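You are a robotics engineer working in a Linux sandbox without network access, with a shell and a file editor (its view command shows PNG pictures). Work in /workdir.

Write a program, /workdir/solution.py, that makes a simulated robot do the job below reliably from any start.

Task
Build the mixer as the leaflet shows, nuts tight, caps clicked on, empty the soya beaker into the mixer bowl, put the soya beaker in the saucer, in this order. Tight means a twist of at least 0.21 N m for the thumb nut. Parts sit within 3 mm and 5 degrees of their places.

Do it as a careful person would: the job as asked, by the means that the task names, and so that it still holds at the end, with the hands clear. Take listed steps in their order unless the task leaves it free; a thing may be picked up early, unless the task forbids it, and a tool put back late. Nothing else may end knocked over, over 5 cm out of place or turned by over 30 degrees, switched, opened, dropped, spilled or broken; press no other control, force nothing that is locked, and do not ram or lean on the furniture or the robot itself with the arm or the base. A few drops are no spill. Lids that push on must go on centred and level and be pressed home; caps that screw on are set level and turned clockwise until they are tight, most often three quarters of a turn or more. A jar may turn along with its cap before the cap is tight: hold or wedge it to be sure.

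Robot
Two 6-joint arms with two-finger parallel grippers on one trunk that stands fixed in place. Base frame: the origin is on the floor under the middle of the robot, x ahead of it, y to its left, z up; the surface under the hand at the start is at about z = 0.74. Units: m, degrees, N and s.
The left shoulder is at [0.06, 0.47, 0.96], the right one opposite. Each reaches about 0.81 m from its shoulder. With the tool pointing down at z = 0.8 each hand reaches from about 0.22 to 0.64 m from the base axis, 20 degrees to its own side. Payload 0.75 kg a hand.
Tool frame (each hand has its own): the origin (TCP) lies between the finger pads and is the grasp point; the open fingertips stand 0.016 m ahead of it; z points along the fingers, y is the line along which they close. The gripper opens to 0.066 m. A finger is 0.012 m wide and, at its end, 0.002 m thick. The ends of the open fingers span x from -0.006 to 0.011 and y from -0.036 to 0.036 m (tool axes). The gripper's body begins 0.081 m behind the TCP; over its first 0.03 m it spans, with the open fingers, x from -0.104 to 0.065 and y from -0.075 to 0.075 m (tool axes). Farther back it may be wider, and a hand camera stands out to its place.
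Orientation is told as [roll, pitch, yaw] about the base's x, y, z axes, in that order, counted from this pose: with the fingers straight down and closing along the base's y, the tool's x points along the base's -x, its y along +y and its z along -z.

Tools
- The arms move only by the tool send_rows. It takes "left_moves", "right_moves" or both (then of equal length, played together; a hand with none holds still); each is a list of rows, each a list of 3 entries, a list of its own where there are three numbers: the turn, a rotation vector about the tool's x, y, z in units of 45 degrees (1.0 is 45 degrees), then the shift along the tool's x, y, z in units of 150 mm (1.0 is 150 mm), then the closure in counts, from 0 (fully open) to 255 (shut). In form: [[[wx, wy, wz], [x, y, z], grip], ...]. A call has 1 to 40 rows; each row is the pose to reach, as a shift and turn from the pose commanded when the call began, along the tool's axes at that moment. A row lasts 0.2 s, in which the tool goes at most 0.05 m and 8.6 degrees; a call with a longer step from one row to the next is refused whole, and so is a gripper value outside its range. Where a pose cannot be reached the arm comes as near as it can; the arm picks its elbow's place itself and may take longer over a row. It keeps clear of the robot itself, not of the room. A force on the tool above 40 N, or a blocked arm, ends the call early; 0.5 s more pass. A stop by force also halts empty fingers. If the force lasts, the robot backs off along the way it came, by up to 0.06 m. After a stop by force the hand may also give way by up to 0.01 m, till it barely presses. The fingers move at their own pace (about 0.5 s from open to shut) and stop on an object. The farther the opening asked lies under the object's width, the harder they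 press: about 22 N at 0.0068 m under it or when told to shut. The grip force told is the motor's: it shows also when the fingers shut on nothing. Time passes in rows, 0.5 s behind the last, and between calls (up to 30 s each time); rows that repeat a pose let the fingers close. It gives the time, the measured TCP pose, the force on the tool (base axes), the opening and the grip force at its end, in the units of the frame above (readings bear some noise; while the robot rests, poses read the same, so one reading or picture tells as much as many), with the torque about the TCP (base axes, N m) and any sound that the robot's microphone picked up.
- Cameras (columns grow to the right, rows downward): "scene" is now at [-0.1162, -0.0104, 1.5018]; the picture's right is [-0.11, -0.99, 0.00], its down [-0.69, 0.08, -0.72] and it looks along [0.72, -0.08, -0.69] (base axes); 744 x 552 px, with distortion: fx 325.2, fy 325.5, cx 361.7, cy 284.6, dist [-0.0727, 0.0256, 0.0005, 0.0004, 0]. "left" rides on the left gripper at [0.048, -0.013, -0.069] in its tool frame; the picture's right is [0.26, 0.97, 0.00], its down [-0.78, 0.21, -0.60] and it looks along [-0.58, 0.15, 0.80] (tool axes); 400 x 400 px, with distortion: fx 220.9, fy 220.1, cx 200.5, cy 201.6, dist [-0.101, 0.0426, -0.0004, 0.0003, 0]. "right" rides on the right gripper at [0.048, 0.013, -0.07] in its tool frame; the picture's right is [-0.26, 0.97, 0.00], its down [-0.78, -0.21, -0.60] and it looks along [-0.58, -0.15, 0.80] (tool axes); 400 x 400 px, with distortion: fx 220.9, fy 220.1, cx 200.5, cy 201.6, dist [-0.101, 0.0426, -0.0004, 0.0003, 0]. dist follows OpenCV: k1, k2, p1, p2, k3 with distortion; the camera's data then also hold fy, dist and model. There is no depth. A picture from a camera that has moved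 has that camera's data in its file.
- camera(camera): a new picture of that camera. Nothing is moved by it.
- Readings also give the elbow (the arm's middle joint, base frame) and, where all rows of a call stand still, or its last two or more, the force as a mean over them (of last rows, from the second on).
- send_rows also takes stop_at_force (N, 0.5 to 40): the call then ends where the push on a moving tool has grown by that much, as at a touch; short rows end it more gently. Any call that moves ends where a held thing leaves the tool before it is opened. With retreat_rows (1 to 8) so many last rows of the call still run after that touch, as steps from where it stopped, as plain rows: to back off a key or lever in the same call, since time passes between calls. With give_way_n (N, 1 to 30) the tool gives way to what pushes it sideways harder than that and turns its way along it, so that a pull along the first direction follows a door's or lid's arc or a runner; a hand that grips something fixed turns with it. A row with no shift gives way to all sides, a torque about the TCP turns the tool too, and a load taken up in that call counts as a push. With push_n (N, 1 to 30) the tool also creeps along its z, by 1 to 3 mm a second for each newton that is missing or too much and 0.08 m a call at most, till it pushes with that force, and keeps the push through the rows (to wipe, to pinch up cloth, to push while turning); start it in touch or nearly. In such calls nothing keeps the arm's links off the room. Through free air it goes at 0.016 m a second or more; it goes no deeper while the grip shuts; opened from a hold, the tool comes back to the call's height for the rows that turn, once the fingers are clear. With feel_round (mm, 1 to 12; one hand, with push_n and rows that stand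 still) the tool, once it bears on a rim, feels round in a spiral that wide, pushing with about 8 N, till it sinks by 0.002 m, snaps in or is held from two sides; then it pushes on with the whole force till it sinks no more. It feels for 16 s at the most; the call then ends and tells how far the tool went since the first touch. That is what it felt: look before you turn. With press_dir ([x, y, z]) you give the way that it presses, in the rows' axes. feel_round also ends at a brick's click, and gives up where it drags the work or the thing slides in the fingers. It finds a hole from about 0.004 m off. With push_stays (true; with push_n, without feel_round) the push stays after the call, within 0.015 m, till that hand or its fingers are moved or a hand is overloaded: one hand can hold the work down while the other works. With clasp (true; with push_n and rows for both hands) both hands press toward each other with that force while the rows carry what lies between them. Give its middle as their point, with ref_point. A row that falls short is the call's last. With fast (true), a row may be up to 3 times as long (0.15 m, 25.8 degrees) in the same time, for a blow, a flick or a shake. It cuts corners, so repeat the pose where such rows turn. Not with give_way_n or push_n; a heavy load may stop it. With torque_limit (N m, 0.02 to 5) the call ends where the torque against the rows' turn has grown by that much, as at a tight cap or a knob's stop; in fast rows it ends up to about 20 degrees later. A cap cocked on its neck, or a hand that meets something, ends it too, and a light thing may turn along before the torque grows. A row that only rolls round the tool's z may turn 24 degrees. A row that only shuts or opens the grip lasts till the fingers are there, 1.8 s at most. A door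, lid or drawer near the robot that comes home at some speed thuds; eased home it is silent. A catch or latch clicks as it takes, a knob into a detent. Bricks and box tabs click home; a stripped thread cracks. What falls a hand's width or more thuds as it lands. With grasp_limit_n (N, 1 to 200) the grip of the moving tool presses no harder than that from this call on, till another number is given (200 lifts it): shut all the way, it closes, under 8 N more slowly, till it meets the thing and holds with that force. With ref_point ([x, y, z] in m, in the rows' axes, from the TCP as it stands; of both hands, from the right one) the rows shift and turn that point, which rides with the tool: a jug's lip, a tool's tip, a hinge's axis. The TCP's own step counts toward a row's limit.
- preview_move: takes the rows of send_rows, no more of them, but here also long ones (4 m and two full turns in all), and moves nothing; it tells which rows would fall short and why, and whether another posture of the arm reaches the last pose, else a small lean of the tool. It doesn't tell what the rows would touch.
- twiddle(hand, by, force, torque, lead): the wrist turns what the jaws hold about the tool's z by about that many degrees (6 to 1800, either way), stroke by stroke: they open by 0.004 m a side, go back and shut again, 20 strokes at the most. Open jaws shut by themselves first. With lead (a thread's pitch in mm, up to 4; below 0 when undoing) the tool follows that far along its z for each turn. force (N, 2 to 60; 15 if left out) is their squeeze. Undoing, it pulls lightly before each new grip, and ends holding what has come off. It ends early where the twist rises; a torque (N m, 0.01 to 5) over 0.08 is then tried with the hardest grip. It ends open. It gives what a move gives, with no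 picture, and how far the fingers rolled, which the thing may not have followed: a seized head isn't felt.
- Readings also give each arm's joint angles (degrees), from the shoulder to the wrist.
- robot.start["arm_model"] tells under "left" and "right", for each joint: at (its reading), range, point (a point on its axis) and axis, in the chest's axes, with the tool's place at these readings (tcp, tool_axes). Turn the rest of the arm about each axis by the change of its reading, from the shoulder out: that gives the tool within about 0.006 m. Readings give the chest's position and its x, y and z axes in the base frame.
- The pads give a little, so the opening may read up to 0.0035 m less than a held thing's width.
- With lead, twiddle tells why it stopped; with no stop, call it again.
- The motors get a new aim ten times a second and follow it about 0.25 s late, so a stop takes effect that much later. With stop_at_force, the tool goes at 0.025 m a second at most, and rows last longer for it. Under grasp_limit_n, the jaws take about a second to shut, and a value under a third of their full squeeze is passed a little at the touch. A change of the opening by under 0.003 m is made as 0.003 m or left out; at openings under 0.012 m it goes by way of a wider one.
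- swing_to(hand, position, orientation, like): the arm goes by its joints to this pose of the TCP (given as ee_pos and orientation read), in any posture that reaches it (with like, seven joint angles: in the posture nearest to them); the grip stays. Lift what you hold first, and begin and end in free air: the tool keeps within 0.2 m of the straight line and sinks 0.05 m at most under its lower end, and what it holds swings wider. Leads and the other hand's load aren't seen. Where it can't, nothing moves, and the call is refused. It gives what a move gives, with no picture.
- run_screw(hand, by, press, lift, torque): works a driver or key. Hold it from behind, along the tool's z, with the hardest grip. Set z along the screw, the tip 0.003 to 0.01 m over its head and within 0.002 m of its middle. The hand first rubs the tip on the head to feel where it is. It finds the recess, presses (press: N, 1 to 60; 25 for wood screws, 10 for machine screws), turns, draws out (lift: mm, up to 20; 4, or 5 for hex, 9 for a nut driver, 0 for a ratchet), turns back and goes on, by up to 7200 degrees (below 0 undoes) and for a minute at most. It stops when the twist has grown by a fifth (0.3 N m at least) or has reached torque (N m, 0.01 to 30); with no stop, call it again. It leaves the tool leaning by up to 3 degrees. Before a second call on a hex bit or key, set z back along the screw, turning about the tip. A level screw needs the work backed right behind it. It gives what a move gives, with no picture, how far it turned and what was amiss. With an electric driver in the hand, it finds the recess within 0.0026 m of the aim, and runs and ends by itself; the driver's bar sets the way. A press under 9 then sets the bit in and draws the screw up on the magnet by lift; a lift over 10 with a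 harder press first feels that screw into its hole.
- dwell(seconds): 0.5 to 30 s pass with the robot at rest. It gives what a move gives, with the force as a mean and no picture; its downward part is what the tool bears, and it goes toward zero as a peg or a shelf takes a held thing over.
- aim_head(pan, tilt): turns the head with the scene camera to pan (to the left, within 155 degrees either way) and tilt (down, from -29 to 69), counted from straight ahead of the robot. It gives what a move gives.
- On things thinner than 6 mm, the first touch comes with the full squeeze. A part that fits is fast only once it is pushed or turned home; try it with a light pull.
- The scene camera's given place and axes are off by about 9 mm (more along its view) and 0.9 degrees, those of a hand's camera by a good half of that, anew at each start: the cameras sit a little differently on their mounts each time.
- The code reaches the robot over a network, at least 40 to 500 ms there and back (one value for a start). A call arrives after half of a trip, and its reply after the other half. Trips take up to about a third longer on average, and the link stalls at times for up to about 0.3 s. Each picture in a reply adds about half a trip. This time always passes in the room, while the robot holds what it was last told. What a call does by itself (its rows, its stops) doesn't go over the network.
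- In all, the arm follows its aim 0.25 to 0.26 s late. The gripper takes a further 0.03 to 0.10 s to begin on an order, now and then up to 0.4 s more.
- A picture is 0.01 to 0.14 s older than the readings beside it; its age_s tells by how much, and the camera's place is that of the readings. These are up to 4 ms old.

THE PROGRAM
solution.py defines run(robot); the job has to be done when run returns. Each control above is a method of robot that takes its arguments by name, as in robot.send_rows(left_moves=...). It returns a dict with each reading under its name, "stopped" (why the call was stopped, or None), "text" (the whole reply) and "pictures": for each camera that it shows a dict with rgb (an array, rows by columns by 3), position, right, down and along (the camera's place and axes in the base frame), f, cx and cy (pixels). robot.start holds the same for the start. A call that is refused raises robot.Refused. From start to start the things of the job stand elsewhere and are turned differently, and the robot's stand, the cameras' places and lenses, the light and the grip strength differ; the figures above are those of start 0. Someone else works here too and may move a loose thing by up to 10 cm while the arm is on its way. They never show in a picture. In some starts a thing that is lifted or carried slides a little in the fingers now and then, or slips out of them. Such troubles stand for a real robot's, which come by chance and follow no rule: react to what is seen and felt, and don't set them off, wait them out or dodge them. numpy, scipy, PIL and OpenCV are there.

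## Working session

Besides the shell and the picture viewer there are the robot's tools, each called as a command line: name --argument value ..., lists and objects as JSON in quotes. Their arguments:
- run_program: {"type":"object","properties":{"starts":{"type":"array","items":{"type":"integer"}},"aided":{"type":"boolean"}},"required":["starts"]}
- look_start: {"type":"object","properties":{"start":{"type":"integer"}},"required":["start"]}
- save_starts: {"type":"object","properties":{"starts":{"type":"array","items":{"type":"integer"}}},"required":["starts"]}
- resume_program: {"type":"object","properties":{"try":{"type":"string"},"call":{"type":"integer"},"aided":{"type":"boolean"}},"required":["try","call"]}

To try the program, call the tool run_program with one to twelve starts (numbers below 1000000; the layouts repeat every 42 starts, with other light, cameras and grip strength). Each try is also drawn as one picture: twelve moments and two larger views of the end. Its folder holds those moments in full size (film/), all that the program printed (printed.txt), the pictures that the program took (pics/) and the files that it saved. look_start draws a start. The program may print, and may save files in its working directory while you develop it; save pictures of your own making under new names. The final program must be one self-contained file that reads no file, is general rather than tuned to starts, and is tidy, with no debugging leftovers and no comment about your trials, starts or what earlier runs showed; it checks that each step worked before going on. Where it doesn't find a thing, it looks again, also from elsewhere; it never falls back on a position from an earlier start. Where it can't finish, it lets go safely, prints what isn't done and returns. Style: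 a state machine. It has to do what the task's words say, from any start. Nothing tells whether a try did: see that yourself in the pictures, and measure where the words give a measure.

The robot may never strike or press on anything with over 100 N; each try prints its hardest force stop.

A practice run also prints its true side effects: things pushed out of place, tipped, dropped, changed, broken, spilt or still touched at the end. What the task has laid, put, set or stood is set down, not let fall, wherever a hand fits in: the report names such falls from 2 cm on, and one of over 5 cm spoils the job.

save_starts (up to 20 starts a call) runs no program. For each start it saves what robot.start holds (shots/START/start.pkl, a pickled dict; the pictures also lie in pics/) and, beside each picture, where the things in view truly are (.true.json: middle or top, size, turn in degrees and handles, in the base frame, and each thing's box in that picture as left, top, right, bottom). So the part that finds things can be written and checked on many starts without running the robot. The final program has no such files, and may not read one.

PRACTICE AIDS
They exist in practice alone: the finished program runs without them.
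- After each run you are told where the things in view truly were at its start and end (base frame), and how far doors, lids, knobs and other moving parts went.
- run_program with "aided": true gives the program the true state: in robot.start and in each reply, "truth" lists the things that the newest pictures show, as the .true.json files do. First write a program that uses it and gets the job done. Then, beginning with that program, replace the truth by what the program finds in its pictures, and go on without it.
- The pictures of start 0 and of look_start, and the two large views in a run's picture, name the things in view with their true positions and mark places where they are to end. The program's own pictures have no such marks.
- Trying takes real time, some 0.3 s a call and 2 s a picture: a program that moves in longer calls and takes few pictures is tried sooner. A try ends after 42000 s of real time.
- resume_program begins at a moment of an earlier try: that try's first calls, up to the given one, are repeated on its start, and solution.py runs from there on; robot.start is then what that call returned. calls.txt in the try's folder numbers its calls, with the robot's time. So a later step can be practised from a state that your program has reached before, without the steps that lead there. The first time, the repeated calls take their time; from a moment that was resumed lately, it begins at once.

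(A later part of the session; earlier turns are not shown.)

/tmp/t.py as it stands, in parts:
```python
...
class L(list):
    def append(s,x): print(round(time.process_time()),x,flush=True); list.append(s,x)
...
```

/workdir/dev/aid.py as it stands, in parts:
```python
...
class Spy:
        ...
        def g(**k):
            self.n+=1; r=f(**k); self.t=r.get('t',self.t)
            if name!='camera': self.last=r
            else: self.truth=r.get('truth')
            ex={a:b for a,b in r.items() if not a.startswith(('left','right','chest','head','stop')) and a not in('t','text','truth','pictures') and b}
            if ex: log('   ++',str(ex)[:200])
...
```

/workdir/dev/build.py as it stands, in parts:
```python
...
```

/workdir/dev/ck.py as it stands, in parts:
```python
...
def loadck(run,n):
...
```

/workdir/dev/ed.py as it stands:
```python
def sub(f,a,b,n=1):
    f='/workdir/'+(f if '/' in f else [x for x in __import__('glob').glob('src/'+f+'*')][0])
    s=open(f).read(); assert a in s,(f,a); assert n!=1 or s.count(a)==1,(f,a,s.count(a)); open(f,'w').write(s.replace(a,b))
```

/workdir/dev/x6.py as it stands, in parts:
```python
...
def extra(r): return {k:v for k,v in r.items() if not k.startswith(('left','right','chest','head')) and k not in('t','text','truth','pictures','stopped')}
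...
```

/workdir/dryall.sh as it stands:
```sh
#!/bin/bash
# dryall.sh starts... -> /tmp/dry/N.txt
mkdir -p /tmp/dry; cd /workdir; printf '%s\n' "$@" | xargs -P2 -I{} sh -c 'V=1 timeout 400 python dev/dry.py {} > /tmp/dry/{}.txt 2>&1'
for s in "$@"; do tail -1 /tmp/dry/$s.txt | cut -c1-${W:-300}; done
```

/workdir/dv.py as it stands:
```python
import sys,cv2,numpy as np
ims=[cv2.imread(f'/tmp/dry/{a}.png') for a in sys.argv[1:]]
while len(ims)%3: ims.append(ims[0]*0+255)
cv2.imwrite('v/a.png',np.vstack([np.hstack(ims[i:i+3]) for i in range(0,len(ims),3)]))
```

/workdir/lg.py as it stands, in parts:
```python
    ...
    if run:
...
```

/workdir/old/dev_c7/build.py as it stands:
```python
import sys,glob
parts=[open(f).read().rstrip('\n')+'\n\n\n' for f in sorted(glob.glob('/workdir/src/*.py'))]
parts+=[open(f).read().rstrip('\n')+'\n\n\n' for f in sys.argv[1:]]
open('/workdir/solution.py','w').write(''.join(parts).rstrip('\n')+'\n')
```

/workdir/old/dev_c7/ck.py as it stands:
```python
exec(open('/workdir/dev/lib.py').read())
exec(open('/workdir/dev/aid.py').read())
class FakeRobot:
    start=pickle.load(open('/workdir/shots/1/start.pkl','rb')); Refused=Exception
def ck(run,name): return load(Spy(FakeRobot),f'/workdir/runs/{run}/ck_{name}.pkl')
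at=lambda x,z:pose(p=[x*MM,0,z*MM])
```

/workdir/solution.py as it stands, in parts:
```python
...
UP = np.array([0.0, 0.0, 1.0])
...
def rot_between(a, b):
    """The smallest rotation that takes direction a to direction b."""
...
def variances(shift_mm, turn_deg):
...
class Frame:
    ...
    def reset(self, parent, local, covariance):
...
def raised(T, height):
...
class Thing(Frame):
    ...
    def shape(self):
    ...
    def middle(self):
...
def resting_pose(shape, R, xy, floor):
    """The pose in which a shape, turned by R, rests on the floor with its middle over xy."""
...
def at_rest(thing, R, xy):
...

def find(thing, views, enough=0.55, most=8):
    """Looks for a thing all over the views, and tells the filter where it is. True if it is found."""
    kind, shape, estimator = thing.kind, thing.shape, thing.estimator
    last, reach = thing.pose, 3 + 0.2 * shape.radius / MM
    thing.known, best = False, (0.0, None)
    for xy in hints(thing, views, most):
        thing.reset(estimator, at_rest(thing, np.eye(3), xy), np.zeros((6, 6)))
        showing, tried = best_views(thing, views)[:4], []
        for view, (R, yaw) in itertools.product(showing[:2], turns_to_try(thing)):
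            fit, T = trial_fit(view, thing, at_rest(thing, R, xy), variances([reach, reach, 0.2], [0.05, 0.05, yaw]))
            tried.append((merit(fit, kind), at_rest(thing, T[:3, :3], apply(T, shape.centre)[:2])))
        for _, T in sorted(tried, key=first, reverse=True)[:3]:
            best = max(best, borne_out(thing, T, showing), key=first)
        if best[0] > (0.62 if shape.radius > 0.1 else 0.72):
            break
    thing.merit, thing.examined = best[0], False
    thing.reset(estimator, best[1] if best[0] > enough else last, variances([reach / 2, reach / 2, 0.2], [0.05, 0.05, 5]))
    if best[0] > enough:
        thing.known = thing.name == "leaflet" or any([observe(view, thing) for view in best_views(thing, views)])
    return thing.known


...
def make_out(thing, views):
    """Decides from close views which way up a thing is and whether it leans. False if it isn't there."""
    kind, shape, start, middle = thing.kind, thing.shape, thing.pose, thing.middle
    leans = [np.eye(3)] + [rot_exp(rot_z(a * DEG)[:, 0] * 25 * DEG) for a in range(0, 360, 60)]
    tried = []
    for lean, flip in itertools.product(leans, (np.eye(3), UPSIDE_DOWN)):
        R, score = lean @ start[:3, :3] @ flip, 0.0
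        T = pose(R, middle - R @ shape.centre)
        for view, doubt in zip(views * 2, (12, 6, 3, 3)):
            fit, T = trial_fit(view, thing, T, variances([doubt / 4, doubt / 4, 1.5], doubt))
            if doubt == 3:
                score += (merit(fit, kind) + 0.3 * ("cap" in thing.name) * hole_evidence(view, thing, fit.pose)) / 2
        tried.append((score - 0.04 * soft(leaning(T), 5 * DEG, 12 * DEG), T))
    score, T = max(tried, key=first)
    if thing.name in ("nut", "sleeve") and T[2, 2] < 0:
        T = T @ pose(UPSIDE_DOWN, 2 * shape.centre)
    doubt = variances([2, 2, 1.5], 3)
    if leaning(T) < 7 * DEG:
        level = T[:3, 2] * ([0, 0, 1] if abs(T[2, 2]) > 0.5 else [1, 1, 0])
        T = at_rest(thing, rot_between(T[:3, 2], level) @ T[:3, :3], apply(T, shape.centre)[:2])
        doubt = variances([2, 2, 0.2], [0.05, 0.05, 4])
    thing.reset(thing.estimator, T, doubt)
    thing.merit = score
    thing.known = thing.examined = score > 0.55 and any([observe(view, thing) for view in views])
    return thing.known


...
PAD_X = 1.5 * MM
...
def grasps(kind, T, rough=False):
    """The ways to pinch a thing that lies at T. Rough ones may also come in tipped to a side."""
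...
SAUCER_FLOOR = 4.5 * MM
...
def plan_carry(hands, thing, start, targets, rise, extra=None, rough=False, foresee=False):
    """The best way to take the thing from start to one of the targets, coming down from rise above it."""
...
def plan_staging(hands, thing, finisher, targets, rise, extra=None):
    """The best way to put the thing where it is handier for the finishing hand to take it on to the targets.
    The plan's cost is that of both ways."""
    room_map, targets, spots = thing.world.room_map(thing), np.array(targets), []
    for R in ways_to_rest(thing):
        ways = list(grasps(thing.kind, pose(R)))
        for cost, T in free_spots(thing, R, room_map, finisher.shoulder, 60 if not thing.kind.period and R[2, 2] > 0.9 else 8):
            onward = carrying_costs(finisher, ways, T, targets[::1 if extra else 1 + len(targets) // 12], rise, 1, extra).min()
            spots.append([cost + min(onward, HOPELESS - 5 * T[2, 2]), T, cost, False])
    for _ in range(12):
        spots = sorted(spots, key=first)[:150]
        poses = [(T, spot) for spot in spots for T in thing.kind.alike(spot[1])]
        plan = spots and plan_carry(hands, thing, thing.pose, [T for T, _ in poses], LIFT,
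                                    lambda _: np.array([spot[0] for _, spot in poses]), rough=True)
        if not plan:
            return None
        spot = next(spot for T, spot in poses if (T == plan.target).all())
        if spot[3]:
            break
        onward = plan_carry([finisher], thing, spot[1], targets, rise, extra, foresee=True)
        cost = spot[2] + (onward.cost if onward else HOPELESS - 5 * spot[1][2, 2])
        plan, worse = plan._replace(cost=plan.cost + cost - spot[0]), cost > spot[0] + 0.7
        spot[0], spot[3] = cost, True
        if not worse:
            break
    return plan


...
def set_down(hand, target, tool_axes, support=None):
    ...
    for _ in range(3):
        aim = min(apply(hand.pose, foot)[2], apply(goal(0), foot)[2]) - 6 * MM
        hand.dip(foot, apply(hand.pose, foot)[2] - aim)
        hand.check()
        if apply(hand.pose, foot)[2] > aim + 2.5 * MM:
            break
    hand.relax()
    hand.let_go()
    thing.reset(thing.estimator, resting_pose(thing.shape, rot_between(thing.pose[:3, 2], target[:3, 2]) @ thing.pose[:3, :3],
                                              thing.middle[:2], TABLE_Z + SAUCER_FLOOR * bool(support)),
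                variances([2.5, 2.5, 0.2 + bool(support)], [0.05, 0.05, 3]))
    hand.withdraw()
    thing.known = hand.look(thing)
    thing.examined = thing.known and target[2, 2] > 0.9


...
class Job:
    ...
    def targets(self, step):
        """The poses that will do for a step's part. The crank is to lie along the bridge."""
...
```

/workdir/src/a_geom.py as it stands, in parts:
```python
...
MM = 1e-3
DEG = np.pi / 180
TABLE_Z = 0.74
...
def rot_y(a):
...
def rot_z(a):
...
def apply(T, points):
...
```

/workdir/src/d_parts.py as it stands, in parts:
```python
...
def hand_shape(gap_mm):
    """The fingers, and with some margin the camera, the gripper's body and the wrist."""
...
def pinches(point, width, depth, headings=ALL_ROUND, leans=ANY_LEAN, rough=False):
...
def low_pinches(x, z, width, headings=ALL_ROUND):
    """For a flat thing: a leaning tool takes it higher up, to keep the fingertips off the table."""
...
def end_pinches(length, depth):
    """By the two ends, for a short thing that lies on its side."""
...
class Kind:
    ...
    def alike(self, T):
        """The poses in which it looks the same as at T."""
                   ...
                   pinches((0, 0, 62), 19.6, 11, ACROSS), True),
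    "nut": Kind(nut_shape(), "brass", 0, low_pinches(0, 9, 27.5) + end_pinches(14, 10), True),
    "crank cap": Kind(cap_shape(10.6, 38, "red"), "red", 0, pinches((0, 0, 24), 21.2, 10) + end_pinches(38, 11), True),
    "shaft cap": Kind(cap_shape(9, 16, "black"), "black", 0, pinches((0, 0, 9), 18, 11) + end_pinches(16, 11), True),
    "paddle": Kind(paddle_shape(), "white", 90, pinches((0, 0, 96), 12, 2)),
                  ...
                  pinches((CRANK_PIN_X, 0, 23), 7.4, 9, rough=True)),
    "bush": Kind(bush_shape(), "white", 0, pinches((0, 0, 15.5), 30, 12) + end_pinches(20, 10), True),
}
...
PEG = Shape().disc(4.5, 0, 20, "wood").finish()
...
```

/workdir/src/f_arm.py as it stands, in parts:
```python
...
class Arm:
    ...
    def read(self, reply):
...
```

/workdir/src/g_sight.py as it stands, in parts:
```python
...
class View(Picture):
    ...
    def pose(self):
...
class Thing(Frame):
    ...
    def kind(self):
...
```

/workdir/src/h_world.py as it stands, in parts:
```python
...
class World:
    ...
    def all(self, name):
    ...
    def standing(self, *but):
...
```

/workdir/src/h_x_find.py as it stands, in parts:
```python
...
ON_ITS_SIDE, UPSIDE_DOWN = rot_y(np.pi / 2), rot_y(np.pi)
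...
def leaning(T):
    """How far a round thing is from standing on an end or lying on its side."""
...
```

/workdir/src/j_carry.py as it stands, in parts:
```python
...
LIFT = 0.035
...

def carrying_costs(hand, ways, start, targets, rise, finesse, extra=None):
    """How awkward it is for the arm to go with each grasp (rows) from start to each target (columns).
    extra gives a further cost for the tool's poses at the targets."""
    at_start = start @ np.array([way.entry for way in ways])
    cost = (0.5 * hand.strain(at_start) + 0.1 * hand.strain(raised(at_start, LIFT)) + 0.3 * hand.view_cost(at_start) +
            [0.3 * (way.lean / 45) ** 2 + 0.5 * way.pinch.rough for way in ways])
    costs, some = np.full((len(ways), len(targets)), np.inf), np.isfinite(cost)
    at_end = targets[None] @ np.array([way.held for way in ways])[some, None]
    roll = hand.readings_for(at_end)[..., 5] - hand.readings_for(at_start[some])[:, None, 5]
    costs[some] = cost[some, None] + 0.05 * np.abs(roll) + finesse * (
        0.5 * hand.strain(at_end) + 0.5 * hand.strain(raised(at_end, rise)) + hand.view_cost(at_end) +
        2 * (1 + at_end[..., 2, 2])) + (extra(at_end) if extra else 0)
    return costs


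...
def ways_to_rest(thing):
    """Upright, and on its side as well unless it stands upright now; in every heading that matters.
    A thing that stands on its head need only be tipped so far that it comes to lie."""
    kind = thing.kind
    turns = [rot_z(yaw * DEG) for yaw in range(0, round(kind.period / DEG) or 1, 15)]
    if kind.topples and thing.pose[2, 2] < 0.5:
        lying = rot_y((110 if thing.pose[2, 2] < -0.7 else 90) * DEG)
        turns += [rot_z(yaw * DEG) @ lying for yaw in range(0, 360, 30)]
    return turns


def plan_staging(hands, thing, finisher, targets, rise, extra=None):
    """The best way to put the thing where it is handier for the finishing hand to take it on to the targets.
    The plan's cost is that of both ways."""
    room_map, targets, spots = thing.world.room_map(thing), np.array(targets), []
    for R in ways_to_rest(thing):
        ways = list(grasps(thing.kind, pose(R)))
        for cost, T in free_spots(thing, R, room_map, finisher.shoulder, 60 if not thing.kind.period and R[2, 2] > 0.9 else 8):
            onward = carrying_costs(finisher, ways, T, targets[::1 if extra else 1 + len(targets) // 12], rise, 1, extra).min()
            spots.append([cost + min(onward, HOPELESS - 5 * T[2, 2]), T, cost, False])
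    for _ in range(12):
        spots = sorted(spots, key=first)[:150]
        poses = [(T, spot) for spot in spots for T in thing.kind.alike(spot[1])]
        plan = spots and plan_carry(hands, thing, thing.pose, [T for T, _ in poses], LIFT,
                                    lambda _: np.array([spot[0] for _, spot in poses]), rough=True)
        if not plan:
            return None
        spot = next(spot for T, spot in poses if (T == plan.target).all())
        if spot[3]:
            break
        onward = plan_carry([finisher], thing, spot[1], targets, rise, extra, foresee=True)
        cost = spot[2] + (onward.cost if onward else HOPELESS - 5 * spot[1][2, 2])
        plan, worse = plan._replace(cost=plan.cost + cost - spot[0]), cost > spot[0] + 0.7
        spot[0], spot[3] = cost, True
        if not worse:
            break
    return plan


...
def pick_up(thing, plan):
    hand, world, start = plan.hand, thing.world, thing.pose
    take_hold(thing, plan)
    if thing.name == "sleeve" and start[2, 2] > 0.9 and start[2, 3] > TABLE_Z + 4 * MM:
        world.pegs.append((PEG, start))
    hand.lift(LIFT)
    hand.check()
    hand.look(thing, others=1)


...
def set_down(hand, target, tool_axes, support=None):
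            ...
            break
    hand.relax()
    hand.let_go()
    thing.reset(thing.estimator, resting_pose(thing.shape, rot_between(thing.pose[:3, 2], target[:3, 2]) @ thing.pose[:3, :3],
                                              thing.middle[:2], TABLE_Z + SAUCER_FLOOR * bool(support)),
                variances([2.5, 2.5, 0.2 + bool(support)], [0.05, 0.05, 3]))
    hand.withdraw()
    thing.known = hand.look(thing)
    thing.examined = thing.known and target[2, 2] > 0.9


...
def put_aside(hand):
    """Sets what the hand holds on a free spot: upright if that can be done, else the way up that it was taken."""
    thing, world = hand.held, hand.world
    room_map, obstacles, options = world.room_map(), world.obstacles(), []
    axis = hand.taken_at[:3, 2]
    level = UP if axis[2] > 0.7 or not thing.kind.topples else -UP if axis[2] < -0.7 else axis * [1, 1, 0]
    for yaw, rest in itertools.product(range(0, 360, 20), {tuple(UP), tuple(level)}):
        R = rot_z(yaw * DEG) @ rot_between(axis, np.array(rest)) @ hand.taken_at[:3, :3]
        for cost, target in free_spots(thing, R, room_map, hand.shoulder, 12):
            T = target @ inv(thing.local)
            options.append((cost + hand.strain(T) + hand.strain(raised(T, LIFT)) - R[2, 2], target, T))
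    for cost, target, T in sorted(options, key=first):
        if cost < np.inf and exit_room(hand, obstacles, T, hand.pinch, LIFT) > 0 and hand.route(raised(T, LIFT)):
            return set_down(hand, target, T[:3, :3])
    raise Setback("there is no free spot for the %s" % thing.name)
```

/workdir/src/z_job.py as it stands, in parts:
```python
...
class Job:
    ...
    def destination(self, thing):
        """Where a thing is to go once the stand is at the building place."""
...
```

```bash
cd /workdir && cat dev/dry.py
```

```text
"""dry run of the planning on true layouts: python dev/dry.py starts..."""
exec(open('/workdir/dev/lib.py').read())
import traceback
norm_=norm
def norm(v,axis=None): return norm_(v) if axis is None else np.linalg.norm(v,axis=axis)
def true_pose(t,cap_turn=-np.pi/2):
    k=KINDS[NAMES[t['name']]]; R=rot_z(t['yaw']*DEG)
    if t['tilt']>60: R=rot_z(t['yaw']*DEG+cap_turn)@rot_y(round(t['tilt']/90)*90*DEG)
    return resting_pose(k.shape,R,np.array(t['centre'][:2]),t['foot_top_z'][0])
LOG=[]; STOP='finish'; MAXFAIL=int(os.environ.get('F',3)); VERBOSE=bool(os.environ.get('V'))
def fake_send(self,commands,**o):
    self.rows=getattr(self,'rows',0)+len(self.rows_for(commands))+3
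    self.command=commands[-1].copy(); self.q=self.command+self.play(self.command)[0]; self.stopped=None
    self.gap=self.OPENING*(1-self.grip/255)
    if self.grip==255: self.gap=self.closing
    if 'torque_limit' in o: self.stopped='torque'; self.q[5]-=1; self.command[5]-=1
    self.twist=-.45; self.clicked=True; return {}
Arm.send=fake_send
Arm.learn_play=lambda *a:None
def fake_wake(self):
    self.q=self.inverse(self.home); self.command=self.q.copy(); self.camera=CAM[self.side]; self.closing=.026
Hand.wake=fake_wake
def fake_look(self,*w,**k):
    self.view=None; self.seen={t:True for t in w}; self.looks=getattr(self,'looks',0)+1; return True
Hand.look=fake_look
_take=Hand.take
def take(self,thing,grasp):
    self.closing=grasp.pinch.width; _take(self,thing,grasp)
Hand.take=take
_lg=Hand.let_go
def lg(self): _lg(self); self.closing=.026
Hand.let_go=lg
_pull=pull
def pull(hand,stand,drag,grasp):
    hand.closing=.008; _pull(hand,stand,drag,grasp); hand.closing=.026; LOG.append('pull%s%d%s'%(hand.side[0],drag.turn/DEG,'c'*bool(drag.creep)))
Arm.bear=lambda self,q,f,p:self.ramp(q-self.play(q)[0],2,2)
_dip=Arm.dip
Arm.dip=lambda self,point,depth:_dip(self,point,min(depth,.006))
def fwi(self,entry,depth=0): self.hand.move(self.goal(entry)); return True
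def wd(self): self.hand.move(self.goal(0)); return True
Fitting.find_way_in=fwi; Fitting.work_down=wd
def make_out(thing,views): thing.known=thing.examined=True; return True
def shows_beans(*a): return False
def measure_table(*a): pass
def find(thing,views,enough=0,most=0):
    T=TRUE.get(thing)
    if T is None: return False
    thing.reset(thing.estimator,T,variances(1,1)); thing.known=True; return True
_pick=pick_up
def pick_up(thing,plan):
    LOG.append('%s:%s%.1f'%(thing.name.replace(' ','_'),plan.hand.side[0],plan.cost)); _pick(thing,plan)
_drag=drag
def drag(thing,plan):
    LOG.append('drag_%s_%s%.0f'%(thing.name,plan.hand.side[0],1e3*norm((plan.target-thing.pose)[:2,3]))); _drag(thing,plan); TRUE[thing]=plan.target
_sd=set_down
def set_down(hand,target,*a):
    LOG[-1]+='>(%d,%d)'%tuple(target[:2,3]*1e3); _sd(hand,target,*a)
_travel=Hand.travel
def travel(self,goal):
    try: _travel(self,goal)
    except Setback:
        if os.environ.get('R'):
            ob=self.world.obstacles(); out=''
            for h in np.arange(min(self.pose[2,3],goal[2,3]),1.16,.05):
                u,d=self.way_up(ob,self.pose,h),self.way_up(ob,goal,h); a=u and d and list(self.level_ways(self.tool_at(u[-1]),self.tool_at(d[-1])) if self.held and self.held.kind.vessel else self.joint_ways(u[-1],d[-1]))
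                out+=' '+'u'*(not u)+'d'*(not d)+('' if not(u and d) else 'a' if not a else '%.0f'%(1e3*max(min(self.clearance(ob,self.tool_at(q)) for q in w) for w in a)))
            print('  route',self.held and self.held.name,(self.q/DEG).round(),'%.0f'%(1e3*self.clearance(ob,self.pose)),self.pose[:3,3],'->',(self.readings_for(goal)/DEG).round(),'%.0f'%(1e3*self.clearance(ob,goal)),goal[:3,3],out)
        raise
Hand.travel=travel
def draw(job,poses=None,title=''):
    im=np.full((300,490,3),255,np.uint8); px=lambda p:np.round(np.c_[(.50-p[:,1])*400,(.90-p[:,0])*400]).astype(np.int32)
    for h in job.hands:
        for r in(.195,.57): cv2.circle(im,tuple(px(h.shoulder[None])[0].tolist()),int(r*400),(200,200,200))
    W=job.world; cv2.rectangle(im,*map(tuple,px(W.table).tolist()),(255,200,200)); cv2.line(im,*map(tuple,px(np.array([[.178,.5],[.178,-.7]])).tolist()),(200,200,200))
    C={'green':(0,140,0),'red':(0,0,255),'brass':(0,170,220),'orange':(0,120,255),'blue':(255,0,0),'wood':(30,70,130),'steel':(130,130,130),'white':(220,0,220),'black':(0,0,0)}
    for t in W.things:
        T=poses[t] if poses else t.pose
        cv2.polylines(im,[cv2.convexHull(px(apply(T,t.shape.cloud)))],True,C[t.kind.material])
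        if t.name=='stand':
            for p in px(apply(T,np.array([[.125,0,0],[-.125,0,0]]))): cv2.circle(im,tuple(p.tolist()),2,(0,0,0))
    cv2.putText(im,title,(5,18),0,.6,(0,0,0),2); return im
def dry(s):
    global CAM,TRUE
    st=pickle.load(open(f'/workdir/shots/{s}/start.pkl','rb'))
    class Rb:
        start=st
        class Refused(Exception): pass
        def camera(s,camera): return st
    job=Job(Rb()); W=job.world; CAM={h.side:Camera(h) for h in job.hands}; TRUE={}; TILT={}; LOG.clear()
    L=layout(s)
    for t in L:
        if t['name'] in NAMES:
            c=[x for x in W.all(NAMES[t['name']]) if x not in TRUE]
            if c: TRUE[c[0]]=true_pose(t)
            if c and 5<t['tilt']%90<85: TILT[c[0]]=t
    x,y,a=json.load(open('/workdir/dev/leaflets.json'))[str(s)]; TRUE[W['leaflet']]=pose(rot_z(a*.3),[x,y,TABLE_Z])
    for x,t in TILT.items():
        c=np.array(t['centre']); o=min((W['bridge'],W['board']),key=lambda o:norm(apply(TRUE[o],o.shape.cloud)-c,axis=1).min() if o in TRUE else 9); P=apply(TRUE[o],o.shape.cloud); d=unit((c-P[norm(P-c,axis=1).argmin()])*[1,1,0])
        if t['tilt']<60: R=rot_z(heading(d))@rot_y(t['tilt']*DEG)
        else:
            R=TRUE[x][:3,:3]; a=heading(R[:,2]); R=rot_z(a+np.pi*(R[:,2]@d<0))@rot_y(t['tilt']*DEG)
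        TRUE[x]=resting_pose(x.shape,R,c[:2],TABLE_Z)
    if W['board'] not in TRUE:
        a,b=[TRUE[x][:3,3] for x in W.all('sleeve')]; TRUE[W['board']]=pose(rot_z(np.pi/2),[(a[0]+b[0])/2-.02,(a[1]+b[1])/2-.05,TABLE_Z])
    for x in W.things:
        if x not in TRUE: print('   missing',x.name); TRUE[x]=pose(p=[.55,-.55,TABLE_Z])
    W.table[0]=[min(.29,min(apply(T,x.shape.corners)[:,0].min() for x,T in TRUE.items())-.02),min(-.64,min(T[1,3] for T in TRUE.values())-.05)]; W.wall=W.table[0,1]-.033
    t0=time.process_time()
    state=job.wake; job.fail=[]
    while state and state.__name__!=STOP:
        try: state=state()
        except Setback as e:
            where='/'.join(f.name for f in traceback.extract_tb(e.__traceback__)[1:] if 'src' in f.filename); job.fail.append(where+': '+str(e)); LOG.append('!')
            if len(job.fail)>=MAXFAIL: break
            state=job.recover
        except Exception: traceback.print_exc(file=sys.stdout); break
    cv2.imwrite('/tmp/dry/%da.png'%s,draw(job,TRUE,'%d'%s)); cv2.imwrite('/tmp/dry/%db.png'%s,draw(job,None,'%d end'%s))
    if job.fail:
        sh={id(k.shape):n for n,k in KINDS.items()}; sh.update({id(PEG):'PEG',id(MIXER):'MIXER'})
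        class P(pickle.Pickler):
            def persistent_id(_,o): return 'robot' if o is job.robot else 's:'+sh[id(o)] if isinstance(o,Shape) else 'c:'+o.__name__ if isinstance(o,type) and globals().get(o.__name__) is o and o.__module__=='__main__' else None
        P(open('/tmp/dry/%d.pkl'%s,'wb')).dump((0,job))
    if VERBOSE: print('   ',' '.join(LOG))
    print(s,'OK' if not job.left_to_do() else 'FAIL%d'%len(job.left_to_do()),'t%.0f'%(time.process_time()-t0),'rows',sum(h.rows for h in job.hands),np.round(place_of(job.stand.pose)*[1e3,1e3,57.3]).astype(int),'pulls',sum('pull' in x for x in LOG),'moves',sum('>' in x for x in LOG)-1,[x for x in LOG if ':' in x and float(x.split(':')[1][1:].split('>')[0])>4.5] or '',*dict.fromkeys(job.fail),flush=True)
    return job
if __name__=='__main__':
    for s in sys.argv[1:]: job=dry(int(s))
```

```bash
cd /workdir && python dev/why.py 5:nut 4:shaft_cap | cut -c1-220; cat /tmp/dry/4.txt | cut -c190-600; python dv.py 5b 4b
```

```text
== 5
nut [ 338. -279.  747.] z [0. 0. 1.] x [-0.97  0.26  0.  ] near: [('board', 35), ('sleeve', 61)] wall 412
left 264 0
right 264 244
    lean15 w28 p[0. 0. 9.] q[ 40  30 113 -11  50 -27] over-30(j5) clear2.2(table) acc=(np.float64(0.0475), 0.04, np.float64(0.006195050766365728))
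    lean15 w28 p[0. 0. 9.] q[ 42  29 115 -15  47 -37] over-27(j5) clear2.2(table) acc=(np.float64(0.0475), 0.04, np.float64(0.006195050766365728))
    lean0 w28 p[0. 0. 9.] q[ 35  24 123   0  33 -70] over-12(j5) clear3.0(table) acc=(np.float64(0.035500000000000004), 0.04, np.float64(0.003552269254936402))
    lean15 w28 p[0. 0. 9.] q[ 43  27 118 -19  43 -47] over-23(j5) clear2.2(table) acc=(np.float64(0.0475), 0.04, np.float64(0.006195050766365728))
nut [275. -84. 752.] z [-0.68  0.2   0.71] x [-0.68  0.2  -0.71] near: [] wall 607
left 22 12
    lean0 w28 p[0. 0. 9.] q[-69  66  36   0  78 127] over2(j2) clear-0.4(trunk/forearm) acc=-
    lean0 w28 p[0. 0. 9.] q[-69  68  33   0  79 -52] over3(j2) clear7.6(table) acc=-
    lean15 w28 p[0. 0. 9.] q[-73  58  54  14  60 -63] over-7(j2) clear-12.3(trunk/forearm) acc=-
    lean30 w28 p[0. 0. 9.] q[-78  54  66  35  50 -82] over-11(j2) clear-31.3(trunk/forearm) acc=-
right 22 22
    lean0 w28 p[0. 0. 9.] q[61 36 97  0 47 77] over-26(j5) clear7.6(table) acc=(np.float64(0.0475), 0.04, np.float64(0.008634364718220655))
    lean15 w28 p[0. 0. 9.] q[54 39 93 17 54 60] over-26(j2) clear6.8(table) acc=(np.float64(0.0475), 0.04, np.float64(0.01))
    lean15 w28 p[0. 0. 9.] q[  55   38   94   18   54 -120] over-26(j2) clear6.2(table) acc=(np.float64(0.0475), 0.04, np.float64(0.01))
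    lean30 w28 p[0. 0. 9.] q[48 44 87 30 66 48] over-20(j2) clear8.2(table) acc=(np.float64(0.0475), 0.04, np.float64(0.01))
== 4
shaft cap [ 398. -438.  748.] z [ 0. -0. -1.] x [-0.48  0.87 -0.  ] near: [('board', 26)] wall 247
left 264 0
right 264 249
    lean0 w18 p[0. 0. 9.] q[  6  24 122   0  33 -23] over-13(j5) clear2.0(table) acc=(np.float64(0.038000000000000006), 0.04, np.float64(0.006000000000000005))
    lean15 w18 p[0. 0. 9.] q[  9  31 110  -6  53 -16] over-32(j5) clear1.2(table) acc=(np.float64(0.038000000000000006), 0.04, np.float64(0.005160976592654798))
    lean0 w18 p[0. 0. 9.] q[  5  24 122   0  33  -9] over-13(j5) clear2.0(table) acc=(np.float64(0.038000000000000006), 0.04, np.float64(0.006000000000000005))
    lean15 w18 p[0. 0. 9.] q[  7  32 109  -2  54  -6] over-33(j2) clear1.2(table) acc=(np.float64(0.038000000000000006), 0.04, np.float64(0.005160976592654798))
ank:r0.1 crank_cap:r2.1 ! !
```

View /workdir/v/a.png

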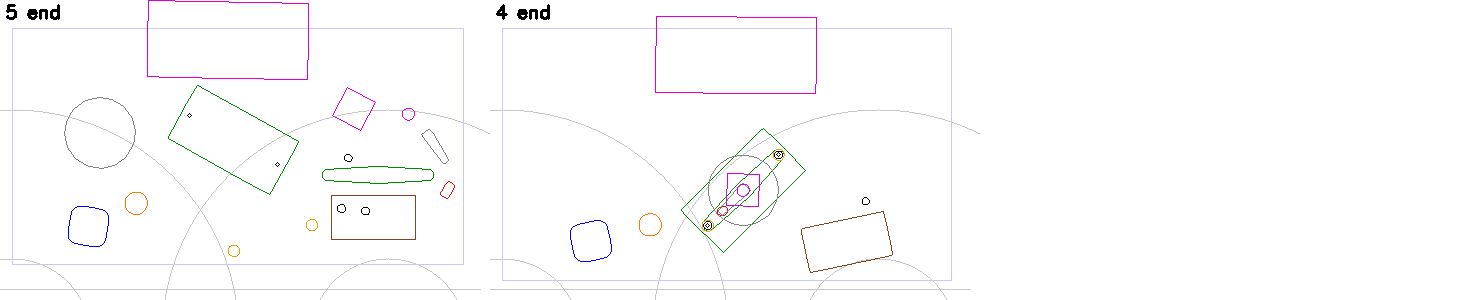

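```bash
cd /workdir && cat > t52.py <<'E'
exec(open('/workdir/dev/ck.py').read())
_er=exit_room; R=[]
def exit_room(hand,around,T,pinch,rise):
    r=_er(hand,around,T,pinch,rise); R.append((r*1e3,np.degrees(np.arccos(-T[2,2])),pinch.width*1e3,(apply(T,hand_shape(round(pinch.width/MM)+8).corners)[:,2].min()-TABLE_Z)*1e3)); return r
for s,name in((5,'nut'),(4,'shaft cap')):
    job=loadck(None,s); t=min(job.world.all(name),key=lambda t:t.pose[2,2])
    for PAD_X in(1.5*MM,3*MM):
        R.clear(); t0=time.time()
        p=plan_staging(job.hands,t,job.right,t.kind.alike(job.destination(t)),LIFT)
        A=np.array(R); print(s,PAD_X,p and (round(p.cost,1),p.grasp.lean,p.grasp.pinch.width,p.target[:3,2].round(2)),len(R),'best exit',A[A[:,0].argmax()].round(1) if len(R) else None,'first',A[:2].round(1),round(time.time()-t0))
E
python t52.py
```

```text
5 0.0015 None 501 best exit [-5.6 45.  27.5 -5.6] first [[-23.   45.   27.5  -5.6]
 [-25.3  45.   27.5  -5.6]] 3
5 0.003 None 501 best exit [-6.7 45.  27.5 -6.7] first [[-24.5  45.   27.5  -6.7]
 [-26.8  45.   27.5  -6.7]] 2
4 0.0015 (np.float64(4.1), np.float64(38.0), 0.018000000000000002, array([-0.  , -0.94, -0.34])) 336 best exit [ 4. 32. 18.  4.] first [[-61.  70.  18. -61.]
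 [-61.  70.  18. -61.]] 4
4 0.003 None 501 best exit [-57.7  70.   18.  -57.7] first [[-62.4  70.   18.  -62.4]
 [-62.4  70.   18.  -62.4]] 5
```

```bash
cd /workdir && python - <<'E'
exec(open('dev/ed.py').read())
sub('j_carry','''def carrying_costs(''','''def meets_table(T):
    """A quick test of tool poses: whether the gripper's body, its camera or a fingertip would be in the table."""
    corners = np.array([(-108, 80, -76), (-108, -80, -76), (72, 80, -76), (72, -80, -76), (72, 0, -60), (9, 0, 16)]) * MM
    return (T[..., 2, :3] @ corners.T).min(-1) + T[..., 2, 3] < TABLE_Z - 2 * MM


def carrying_costs(''')
sub('j_carry','''np.isfinite(cost)
''','''np.isfinite(cost) & ~meets_table(at_start)
''')
sub('j_carry','''        2 * (1 + at_end[..., 2, 2])) + (extra(at_end) if extra else 0)
''','''        2 * (1 + at_end[..., 2, 2])) + (extra(at_end) if extra else 0) + np.where(meets_table(at_end), np.inf, 0)
''')
E
python t52.py; F=2 ./dryall.sh 5 4 16 25 26 31 10 19
```

```text
5 0.0015 None 0 best exit None first [] 1
5 0.003 None 0 best exit None first [] 0
4 0.0015 (np.float64(4.1), np.float64(38.0), 0.018000000000000002, array([-0.  , -0.94, -0.34])) 133 best exit [ 4. 32. 18.  4.] first [[-26.9  34.1  18.    0.7]
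 [  0.7  34.1  18.    0.7]] 3
4 0.003 None 0 best exit None first [] 2
5 FAIL13 t29 rows 489 [551 -82  61] pulls 0 moves 0  walk_stand/stage_any: the nut can't be moved
4 FAIL3 t44 rows 3730 [ 426 -132  135] pulls 2 moves 2  fetch/clear_round: the shaft cap can't be taken
16 OK t107 rows 6406 [ 453 -122  -51] pulls 6 moves 6 ['beaker:l5.5>(368,333)']
25 OK t35 rows 4725 [ 425 -101  -40] pulls 2 moves 2 ['beaker:l4.7>(288,290)']
26 OK t83 rows 4946 [ 454 -107  -49] pulls 3 moves 3 ['beaker:l4.8>(432,307)']
31 OK t65 rows 5204 [ 415 -112  130] pulls 4 moves 3 
10 OK t101 rows 5745 [ 454 -132  128] pulls 5 moves 5 ['crank:r22.2>(529,-376)', 'beaker:r5.9>(349,178)']
19 OK t100 rows 5051 [ 441 -119  129] pulls 2 moves 4 ['beaker:l5.0>(315,362)'] walk_stand/stage_any: the bridge can't be moved
```

```bash
cd /workdir && python - <<'E'
exec(open('dev/ed.py').read())
sub('j_carry','''    A thing that stands on its head need only be tipped so far that it comes to lie."""
    kind = thing.kind
    turns = [rot_z(yaw * DEG) for yaw in range(0, round(kind.period / DEG) or 1, 15)]
    if kind.topples and thing.pose[2, 2] < 0.5:
        lying = rot_y((110 if thing.pose[2, 2] < -0.7 else 90) * DEG)
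        turns += [rot_z(yaw * DEG) @ lying for yaw in range(0, 360, 30)]
    return turns
''','''    A thing that leans or stands on its head need only be tipped so far that it settles by itself."""
    kind, upright = thing.kind, thing.pose[2, 2]
    turns = [rot_z(yaw * DEG) for yaw in range(0, round(kind.period / DEG) or 1, 15)]
    if kind.topples and upright < 0.9:
        tipped = rot_y((16 if upright > 0.5 else 90 if upright > -0.7 else 110) * DEG)
        turns += [rot_z(yaw * DEG) @ tipped for yaw in range(0, 360, 30)]
    return turns
''')
sub('j_carry','60 if not thing.kind.period and R[2, 2] > 0.9 else 8','60 if not thing.kind.period and R[2, 2] > 0.99 else 8')
sub('j_carry','thing.examined = thing.known and target[2, 2] > 0.9','thing.examined = thing.known and target[2, 2] > 0.99')
sub('j_carry','''        world.pegs.append((PEG, start))
''','''        world.pegs.append((PEG, start))
    for other in world.standing():
        if other.loose and leaning(other.pose) > 5 * DEG:
            other.examined = False
''')
sub('d_parts','''pinches((0, 0, 9), 18, 11) + end_pinches(16, 11), True),''','''pinches((0, 0, 9), 18, 11) + end_pinches(16, 11) +
                      pinches((0, 0, 7), 18, 12, rough=True), True),''')
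sub('d_parts','''pinches((0, 0, 15.5), 30, 12) + end_pinches(20, 10), True),''','''pinches((0, 0, 15.5), 30, 12) + end_pinches(20, 10) +
                 pinches((0, 0, 12), 30, 13, rough=True), True),''')
E
python t52.py; F=2 ./dryall.sh 5 4 12 10
```

```text
5 0.0015 (np.float64(0.4), np.float64(0.0), 0.0275, array([-0.14,  0.24,  0.96])) 11 best exit [ 12.6   1.   27.5 121.9] first [[ 4.9 29.  27.5  6.4]
 [ 5.  29.8 27.5  5. ]] 1
5 0.003 (np.float64(0.4), np.float64(0.0), 0.0275, array([-0.14,  0.24,  0.96])) 12 best exit [ 11.6   1.   27.5 121.9] first [[ 3.4 29.  27.5  5.6]
 [ 4.2 29.8 27.5  4.2]] 1
4 0.0015 (np.float64(4.1), np.float64(38.0), 0.018000000000000002, array([-0.  , -0.94, -0.34])) 133 best exit [ 4. 32. 18.  4.] first [[-26.9  34.1  18.    0.7]
 [  0.7  34.1  18.    0.7]] 7
4 0.003 (np.float64(28.1), np.float64(30.0), 0.018000000000000002, array([-0.  , -0.94, -0.34])) 336 best exit [ 7.3 40.  18.   7.3] first [[  7.3  40.   18.    7.3]
 [-29.5  95.   18.   25.7]] 57
5 OK t56 rows 5149 [ 415 -119  -46] pulls 4 moves 3 ['beaker:l4.6>(335,280)']
4 OK t109 rows 5182 [ 426 -132  135] pulls 2 moves 5 ['shaft_cap:r28.1>(464,-580)', 'beaker:l4.6>(298,249)']
12 OK t35 rows 4586 [ 409 -134  132] pulls 1 moves 3 ['beaker:l4.6>(324,282)']
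10 OK t99 rows 5745 [ 454 -132  128] pulls 5 moves 5 ['crank:r22.2>(529,-376)', 'beaker:r5.9>(349,178)']
```

```bash
cd /workdir && python - <<'E'
exec(open('dev/ed.py').read())
sub('h_x_find','''def find(thing, views''','''def settled(thing, T):
    """The pose in which a thing comes to rest from T: on an end or on its side, whichever is nearer."""
    level = T[:3, 2] * ([0, 0, 1] if abs(T[2, 2]) > 0.6 else [1, 1, 0]) if thing.kind.topples else UP
    return at_rest(thing, rot_between(T[:3, 2], level) @ T[:3, :3], apply(T, thing.shape.centre)[:2])


def find(thing, views''')
sub('h_x_find','''        level = T[:3, 2] * ([0, 0, 1] if abs(T[2, 2]) > 0.5 else [1, 1, 0])
        T = at_rest(thing, rot_between(T[:3, 2], level) @ T[:3, :3], apply(T, shape.centre)[:2])
        doubt = variances([2, 2, 0.2], [0.05, 0.05, 4])
''','''        T, doubt = settled(thing, T), variances([2, 2, 0.2], [0.05, 0.05, 4])
''')
sub('j_carry','''        ways = list(grasps(thing.kind, pose(R)))
''','''        ways = list(grasps(thing.kind, settled(thing, pose(R))))
''')
sub('j_carry','''            onward = carrying_costs(finisher, ways, T, targets[::1 if extra else 1 + len(targets) // 12], rise, 1, extra).min()
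''','''            some = targets[::1 if extra else 1 + len(targets) // 12]
            onward = carrying_costs(finisher, ways, settled(thing, T), some, rise, 1, extra).min()
''')
sub('j_carry','plan_carry([finisher], thing, spot[1], targets','plan_carry([finisher], thing, settled(thing, spot[1]), targets')
sub('j_carry','''    thing.reset(thing.estimator, resting_pose(thing.shape, rot_between(thing.pose[:3, 2], target[:3, 2]) @ thing.pose[:3, :3],
                                              thing.middle[:2], TABLE_Z + SAUCER_FLOOR * bool(support)),
                variances([2.5, 2.5, 0.2 + bool(support)], [0.05, 0.05, 3]))
''','''    thing.reset(thing.estimator, raised(settled(thing, thing.pose), SAUCER_FLOOR * bool(support)),
                variances([2.5, 2.5, 0.2 + bool(support)], [0.05, 0.05, 3]))
''')
sub('j_carry','''    axis = hand.taken_at[:3, 2]
    level = UP if axis[2] > 0.7 or not thing.kind.topples else -UP if axis[2] < -0.7 else axis * [1, 1, 0]
    for yaw, rest in itertools.product(range(0, 360, 20), {tuple(UP), tuple(level)}):
        R = rot_z(yaw * DEG) @ rot_between(axis, np.array(rest)) @ hand.taken_at[:3, :3]
''','''    taken = settled(thing, hand.taken_at)[:3, :3]
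    rests = [taken] + [rot_between(taken[:, 2], UP) @ taken] * (abs(taken[2, 2]) < 0.5)
    for yaw, rest in itertools.product(range(0, 360, 20), rests):
        R = rot_z(yaw * DEG) @ rest
''')
E
F=2 ./dryall.sh 4 5; cat > dev/x.py <<'E'
import json as _j
_T={88:'054_start88/ck/0491',94:'054_start94/ck/0947',89:'054_start89/ck/0632'}
RESUME='/workdir/runs/%s.pkl'%_T[88]
E
python dev/build.py dev/aid.py dev/x.py && tail -3 solution.py
```

```text
4 OK t57 rows 4981 [ 426 -132  135] pulls 2 moves 4 ['beaker:l4.6>(298,249)']
5 OK t57 rows 5163 [ 415 -119  -46] pulls 4 moves 3 ['beaker:l4.6>(335,280)']
import json as _j
_T={88:'054_start88/ck/0491',94:'054_start94/ck/0947',89:'054_start89/ck/0632'}
RESUME='/workdir/runs/%s.pkl'%_T[88]
```

resume_program --try "054_start88" --call 491 --aided true

```text
start 88: the program ran to its end; ended at 1460 s after 179 calls; force stops 0; side effects: none; picture: runs/055_start88/film.png
truly, at the start (base frame, m): mixer stand middle [0.462, -0.037, 0.808], turned -177.0 degrees; mixer bowl middle [0.538, 0.262, 0.776], turned -153.0 degrees; mixer paddle middle [0.55, -0.383, 0.807], turned -134.0 degrees; mixer bridge middle [0.249, -0.06, 0.745], turned -93.0 degrees; long sleeve middle [0.307, -0.312, 0.795], turned -78.0 degrees; long sleeve middle [0.32, -0.371, 0.795], turned -78.0 degrees; shaft bush middle [0.368, -0.602, 0.75], turned 89.0 degrees; mixer crank middle [0.539, -0.553, 0.757], turned 1.0 degrees; thumb nut middle [0.344, -0.174, 0.747], turned 125.0 degrees; thumb nut middle [0.44, -0.236, 0.747], turned 28.0 degrees; shaft cap middle [0.398, -0.438, 0.748], turned 29.0 degrees; crank cap middle [0.313, -0.411, 0.759], turned 52.0 degrees; soya beaker middle [0.339, 0.101, 0.783], turned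 14.0 degrees; saucer top [0.298, 0.249, 0.744], turned -78.0 degrees; saucer middle [0.298, 0.249, 0.746], turned -78.0 degrees; peg board middle [0.296, -0.391, 0.753], turned -78.0 degrees
truly, at the end (base frame, m): mixer stand middle [0.425, -0.129, 0.808], turned 144.0 degrees; mixer bowl middle [0.425, -0.127, 0.79], turned 126.0 degrees; mixer paddle middle [0.425, -0.126, 0.825], turned -124.0 degrees; mixer bridge middle [0.425, -0.128, 0.854], turned 144.0 degrees; long sleeve middle [0.325, -0.055, 0.801], turned -57.0 degrees; long sleeve middle [0.527, -0.202, 0.801], turned -74.0 degrees; shaft bush middle [0.425, -0.127, 0.859], turned 151.0 degrees; mixer crank middle [0.543, -0.554, 0.757], turned -1.0 degrees; thumb nut middle [0.474, -0.281, 0.747], turned 137.0 degrees; thumb nut middle [0.526, -0.202, 0.866], turned -52.0 degrees; shaft cap middle [0.398, -0.438, 0.748], turned 29.0 degrees; crank cap middle [0.31, -0.41, 0.759], turned 140.0 degrees; soya beaker middle [0.339, 0.101, 0.783], turned 14.0 degrees; saucer top [0.298, 0.249, 0.744], turned -78.0 degrees; peg board middle [0.295, -0.392, 0.753], turned -77.0 degrees; saucer middle [0.298, 0.249, 0.746], turned -78.0 degrees
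Not done: fit the nut, fit the crank, fit the crank cap, fit the shaft cap, empty the beaker, put the beaker in the saucer
```

```bash
cd /workdir && python lg.py 055_start88 | cut -c1-170
```

```text
491 == fetch (fit the nut) t 0
491 pick nut right cost 0.2 lean 0 w 28 [436.6 -313.8 746.6] -> [524.5 -207.1 860.1]
502 gap 24.8 in hand [-1.8 0.1 -0.5] turn [0.2 0. 0.]
502 == fit (fit the nut) t 1086
503 !! row 6 (right hand): the held thing left the tool; the commanded pose is now the
503 SETBACK the nut slipped out of the fingers fit/approach/travel/check
503 == recover (fit the nut) t 1089
506 == seek (fit the nut) t 1094
513 find nut True 0.91 [473.8 -284.8 746.9]
513 == fetch (fit the nut) t 1108
513 pick nut right cost 0.1 lean 0 w 28 [449.6 -621. 747.] -> [525.2 -206.2 860.6]
526 gap 26.8 in hand [-0.5 0.2 0.3] turn [0.8 -0.5 0.]
526 == fit (fit the nut) t 1136
535  2 pecks, last  off [0. 0.] at [-1. 1.2 11.1]
545 let go at [-1.3 0.9 6.8] seen True [-0.1 0.4 6.2]
545 == check_seat (fit the nut) t 1174
549 == tighten_nut (fit the nut) t 1181
559  strokes 295/-0.03 295/-0.06 295/-0.03 294/-0.05 294/-0.05 294/-0.04 295/-0.01 182/0.26
648 final twist -0.39
652 == fetch (fit the nut) t 1414
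657 make_out nut True 1.24 axis [0. 0. -10.]
657 SETBACK the nut can't be taken fetch/clear_round
657 == recover (fit the nut) t 1427
660 == fetch (fit the nut) t 1435
660 SETBACK the nut can't be taken fetch/clear_round
660 == recover (fit the nut) t 1435
663 == fetch (fit the nut) t 1441
663 SETBACK the nut can't be taken fetch/clear_round
663 == recover (fit the nut) t 1441
666 == fetch (fit the nut) t 1448
666 SETBACK the nut can't be taken fetch/clear_round
666 == recover (fit the nut) t 1448
669 == fetch (fit the nut) t 1454
669 SETBACK the nut can't be taken fetch/clear_round
669 == give_up (fit the nut) t 1454
670 stand [425.5 -131.1 -37.] t 1460 setbacks 10
```

```bash
cd /workdir && python - <<'E'
exec(open('dev/ed.py').read())
sub('d_parts','low_pinches(0, 9, 27.5) + end_pinches(14, 10), True),','''low_pinches(0, 9, 27.5) + end_pinches(14, 10) +
                pinches((0, 0, 5.5), 27.5, 12, rough=True), True),''')
sub('j_carry','90 if upright > -0.7 else 110','90 if upright > -0.7 else 102')
E
cat > dev/x.py <<'E'
RESUME='/workdir/runs/054_start88/ck/0491.pkl'
def UNTIL(job,state): return state.__name__=='check_seat' or sum(job.setbacks.values())>5
_pu=pick_up
def pick_up(thing,plan):
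    Z=pose(rot_z(15*DEG)); g=plan.grasp
    _pu(thing,plan._replace(grasp=g._replace(held=Z@g.held,entry=Z@g.entry)))
E
python dev/build.py dev/aid.py dev/x.py
cat > t53.py <<'E'
exec(open('/workdir/dev/ck.py').read())
job=loadck('055_start88',660)
for t in job.world.things: t.__dict__.setdefault('home',None)
t=[t for t in job.world.all('nut') if t.loose][0]
for name in('nut','bush','shaft cap'):
  t.name=name
  for xy in([.474,-.281],[.40,-.48],[.58,-.3],[.34,.1]):
    t.local=at_rest(t,UPSIDE_DOWN,np.array(xy)); t0=time.time()
    p=plan_staging(job.hands,t,job.right,t.kind.alike(job.stand.pose@pose(p=[-.125,0,.119])),LIFT)
    print(name,xy,p and (round(p.cost,1),p.hand.side,p.grasp.lean,p.grasp.pinch.point,p.target[:3,2].round(2)),round(time.time()-t0),flush=True)
E
python t53.py
```

```text
DUPLICATES ['pick_up']
nut [0.474, -0.281] (np.float64(4.4), 'right', np.float64(38.0), array([0.   , 0.   , 0.005]), array([-0.  , -0.98, -0.21])) 7
nut [0.4, -0.48] (np.float64(3.9), 'right', np.float64(38.0), array([0.   , 0.   , 0.005]), array([-0.  , -0.98, -0.21])) 4
nut [0.58, -0.3] (np.float64(3.6), 'right', np.float64(38.0), array([0.   , 0.   , 0.005]), array([-0.  , -0.98, -0.21])) 3
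nut [0.34, 0.1] None 5
bush [0.474, -0.281] (np.float64(4.3), 'right', np.float64(38.0), array([0.   , 0.   , 0.012]), array([-0.  , -0.98, -0.21])) 5
bush [0.4, -0.48] (np.float64(3.7), 'right', np.float64(38.0), array([0.   , 0.   , 0.012]), array([-0.  , -0.98, -0.21])) 5
bush [0.58, -0.3] (np.float64(3.5), 'right', np.float64(38.0), array([0.   , 0.   , 0.012]), array([-0.  , -0.98, -0.21])) 3
bush [0.34, 0.1] None 5
shaft cap [0.474, -0.281] (np.float64(4.0), 'right', np.float64(38.0), array([0.   , 0.   , 0.007]), array([-0.  , -0.98, -0.21])) 6
shaft cap [0.4, -0.48] (np.float64(3.9), 'right', np.float64(38.0), array([0.   , 0.   , 0.007]), array([-0.  , -0.98, -0.21])) 5
shaft cap [0.58, -0.3] (np.float64(3.6), 'right', np.float64(38.0), array([0.   , 0.   , 0.007]), array([-0.  , -0.98, -0.21])) 4
shaft cap [0.34, 0.1] None 6
```

resume_program --try "054_start88" --call 491 --aided true

```text
start 88: the program ran to its end; ended at 1113 s after 25 calls; force stops 0; side effects: none; picture: runs/056_start88/film.png
truly, at the start (base frame, m): mixer stand middle [0.462, -0.037, 0.808], turned -177.0 degrees; mixer bowl middle [0.538, 0.262, 0.776], turned -153.0 degrees; mixer paddle middle [0.55, -0.383, 0.807], turned -134.0 degrees; mixer bridge middle [0.249, -0.06, 0.745], turned -93.0 degrees; long sleeve middle [0.307, -0.312, 0.795], turned -78.0 degrees; long sleeve middle [0.32, -0.371, 0.795], turned -78.0 degrees; shaft bush middle [0.368, -0.602, 0.75], turned 89.0 degrees; mixer crank middle [0.539, -0.553, 0.757], turned 1.0 degrees; thumb nut middle [0.344, -0.174, 0.747], turned 125.0 degrees; thumb nut middle [0.44, -0.236, 0.747], turned 28.0 degrees; shaft cap middle [0.398, -0.438, 0.748], turned 29.0 degrees; crank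 cap middle [0.313, -0.411, 0.759], turned 52.0 degrees; soya beaker middle [0.339, 0.101, 0.783], turned 14.0 degrees; saucer top [0.298, 0.249, 0.744], turned -78.0 degrees; saucer middle [0.298, 0.249, 0.746], turned -78.0 degrees; peg board middle [0.296, -0.391, 0.753], turned -78.0 degrees
truly, at the end (base frame, m): mixer stand middle [0.425, -0.129, 0.808], turned 144.0 degrees; mixer bowl middle [0.425, -0.127, 0.79], turned 126.0 degrees; mixer paddle middle [0.425, -0.126, 0.825], turned -125.0 degrees; mixer bridge middle [0.425, -0.128, 0.854], turned 144.0 degrees; long sleeve middle [0.324, -0.055, 0.801], turned -57.0 degrees; long sleeve middle [0.526, -0.202, 0.801], turned -74.0 degrees; shaft bush middle [0.425, -0.127, 0.859], turned 151.0 degrees; mixer crank middle [0.543, -0.554, 0.757], turned -1.0 degrees; thumb nut middle [0.526, -0.202, 0.873], turned 91.0 degrees; thumb nut middle [0.455, -0.615, 0.747], turned -21.0 degrees; shaft cap middle [0.398, -0.438, 0.748], turned 29.0 degrees; crank cap middle [0.31, -0.41, 0.759], turned 140.0 degrees; soya beaker middle [0.339, 0.101, 0.783], turned 14.0 degrees; saucer top [0.298, 0.249, 0.744], turned -78.0 degrees; leaflet middle [0.754, -0.095, 0.873], turned -90.0 degrees; peg board middle [0.295, -0.392, 0.753], turned -77.0 degrees
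```

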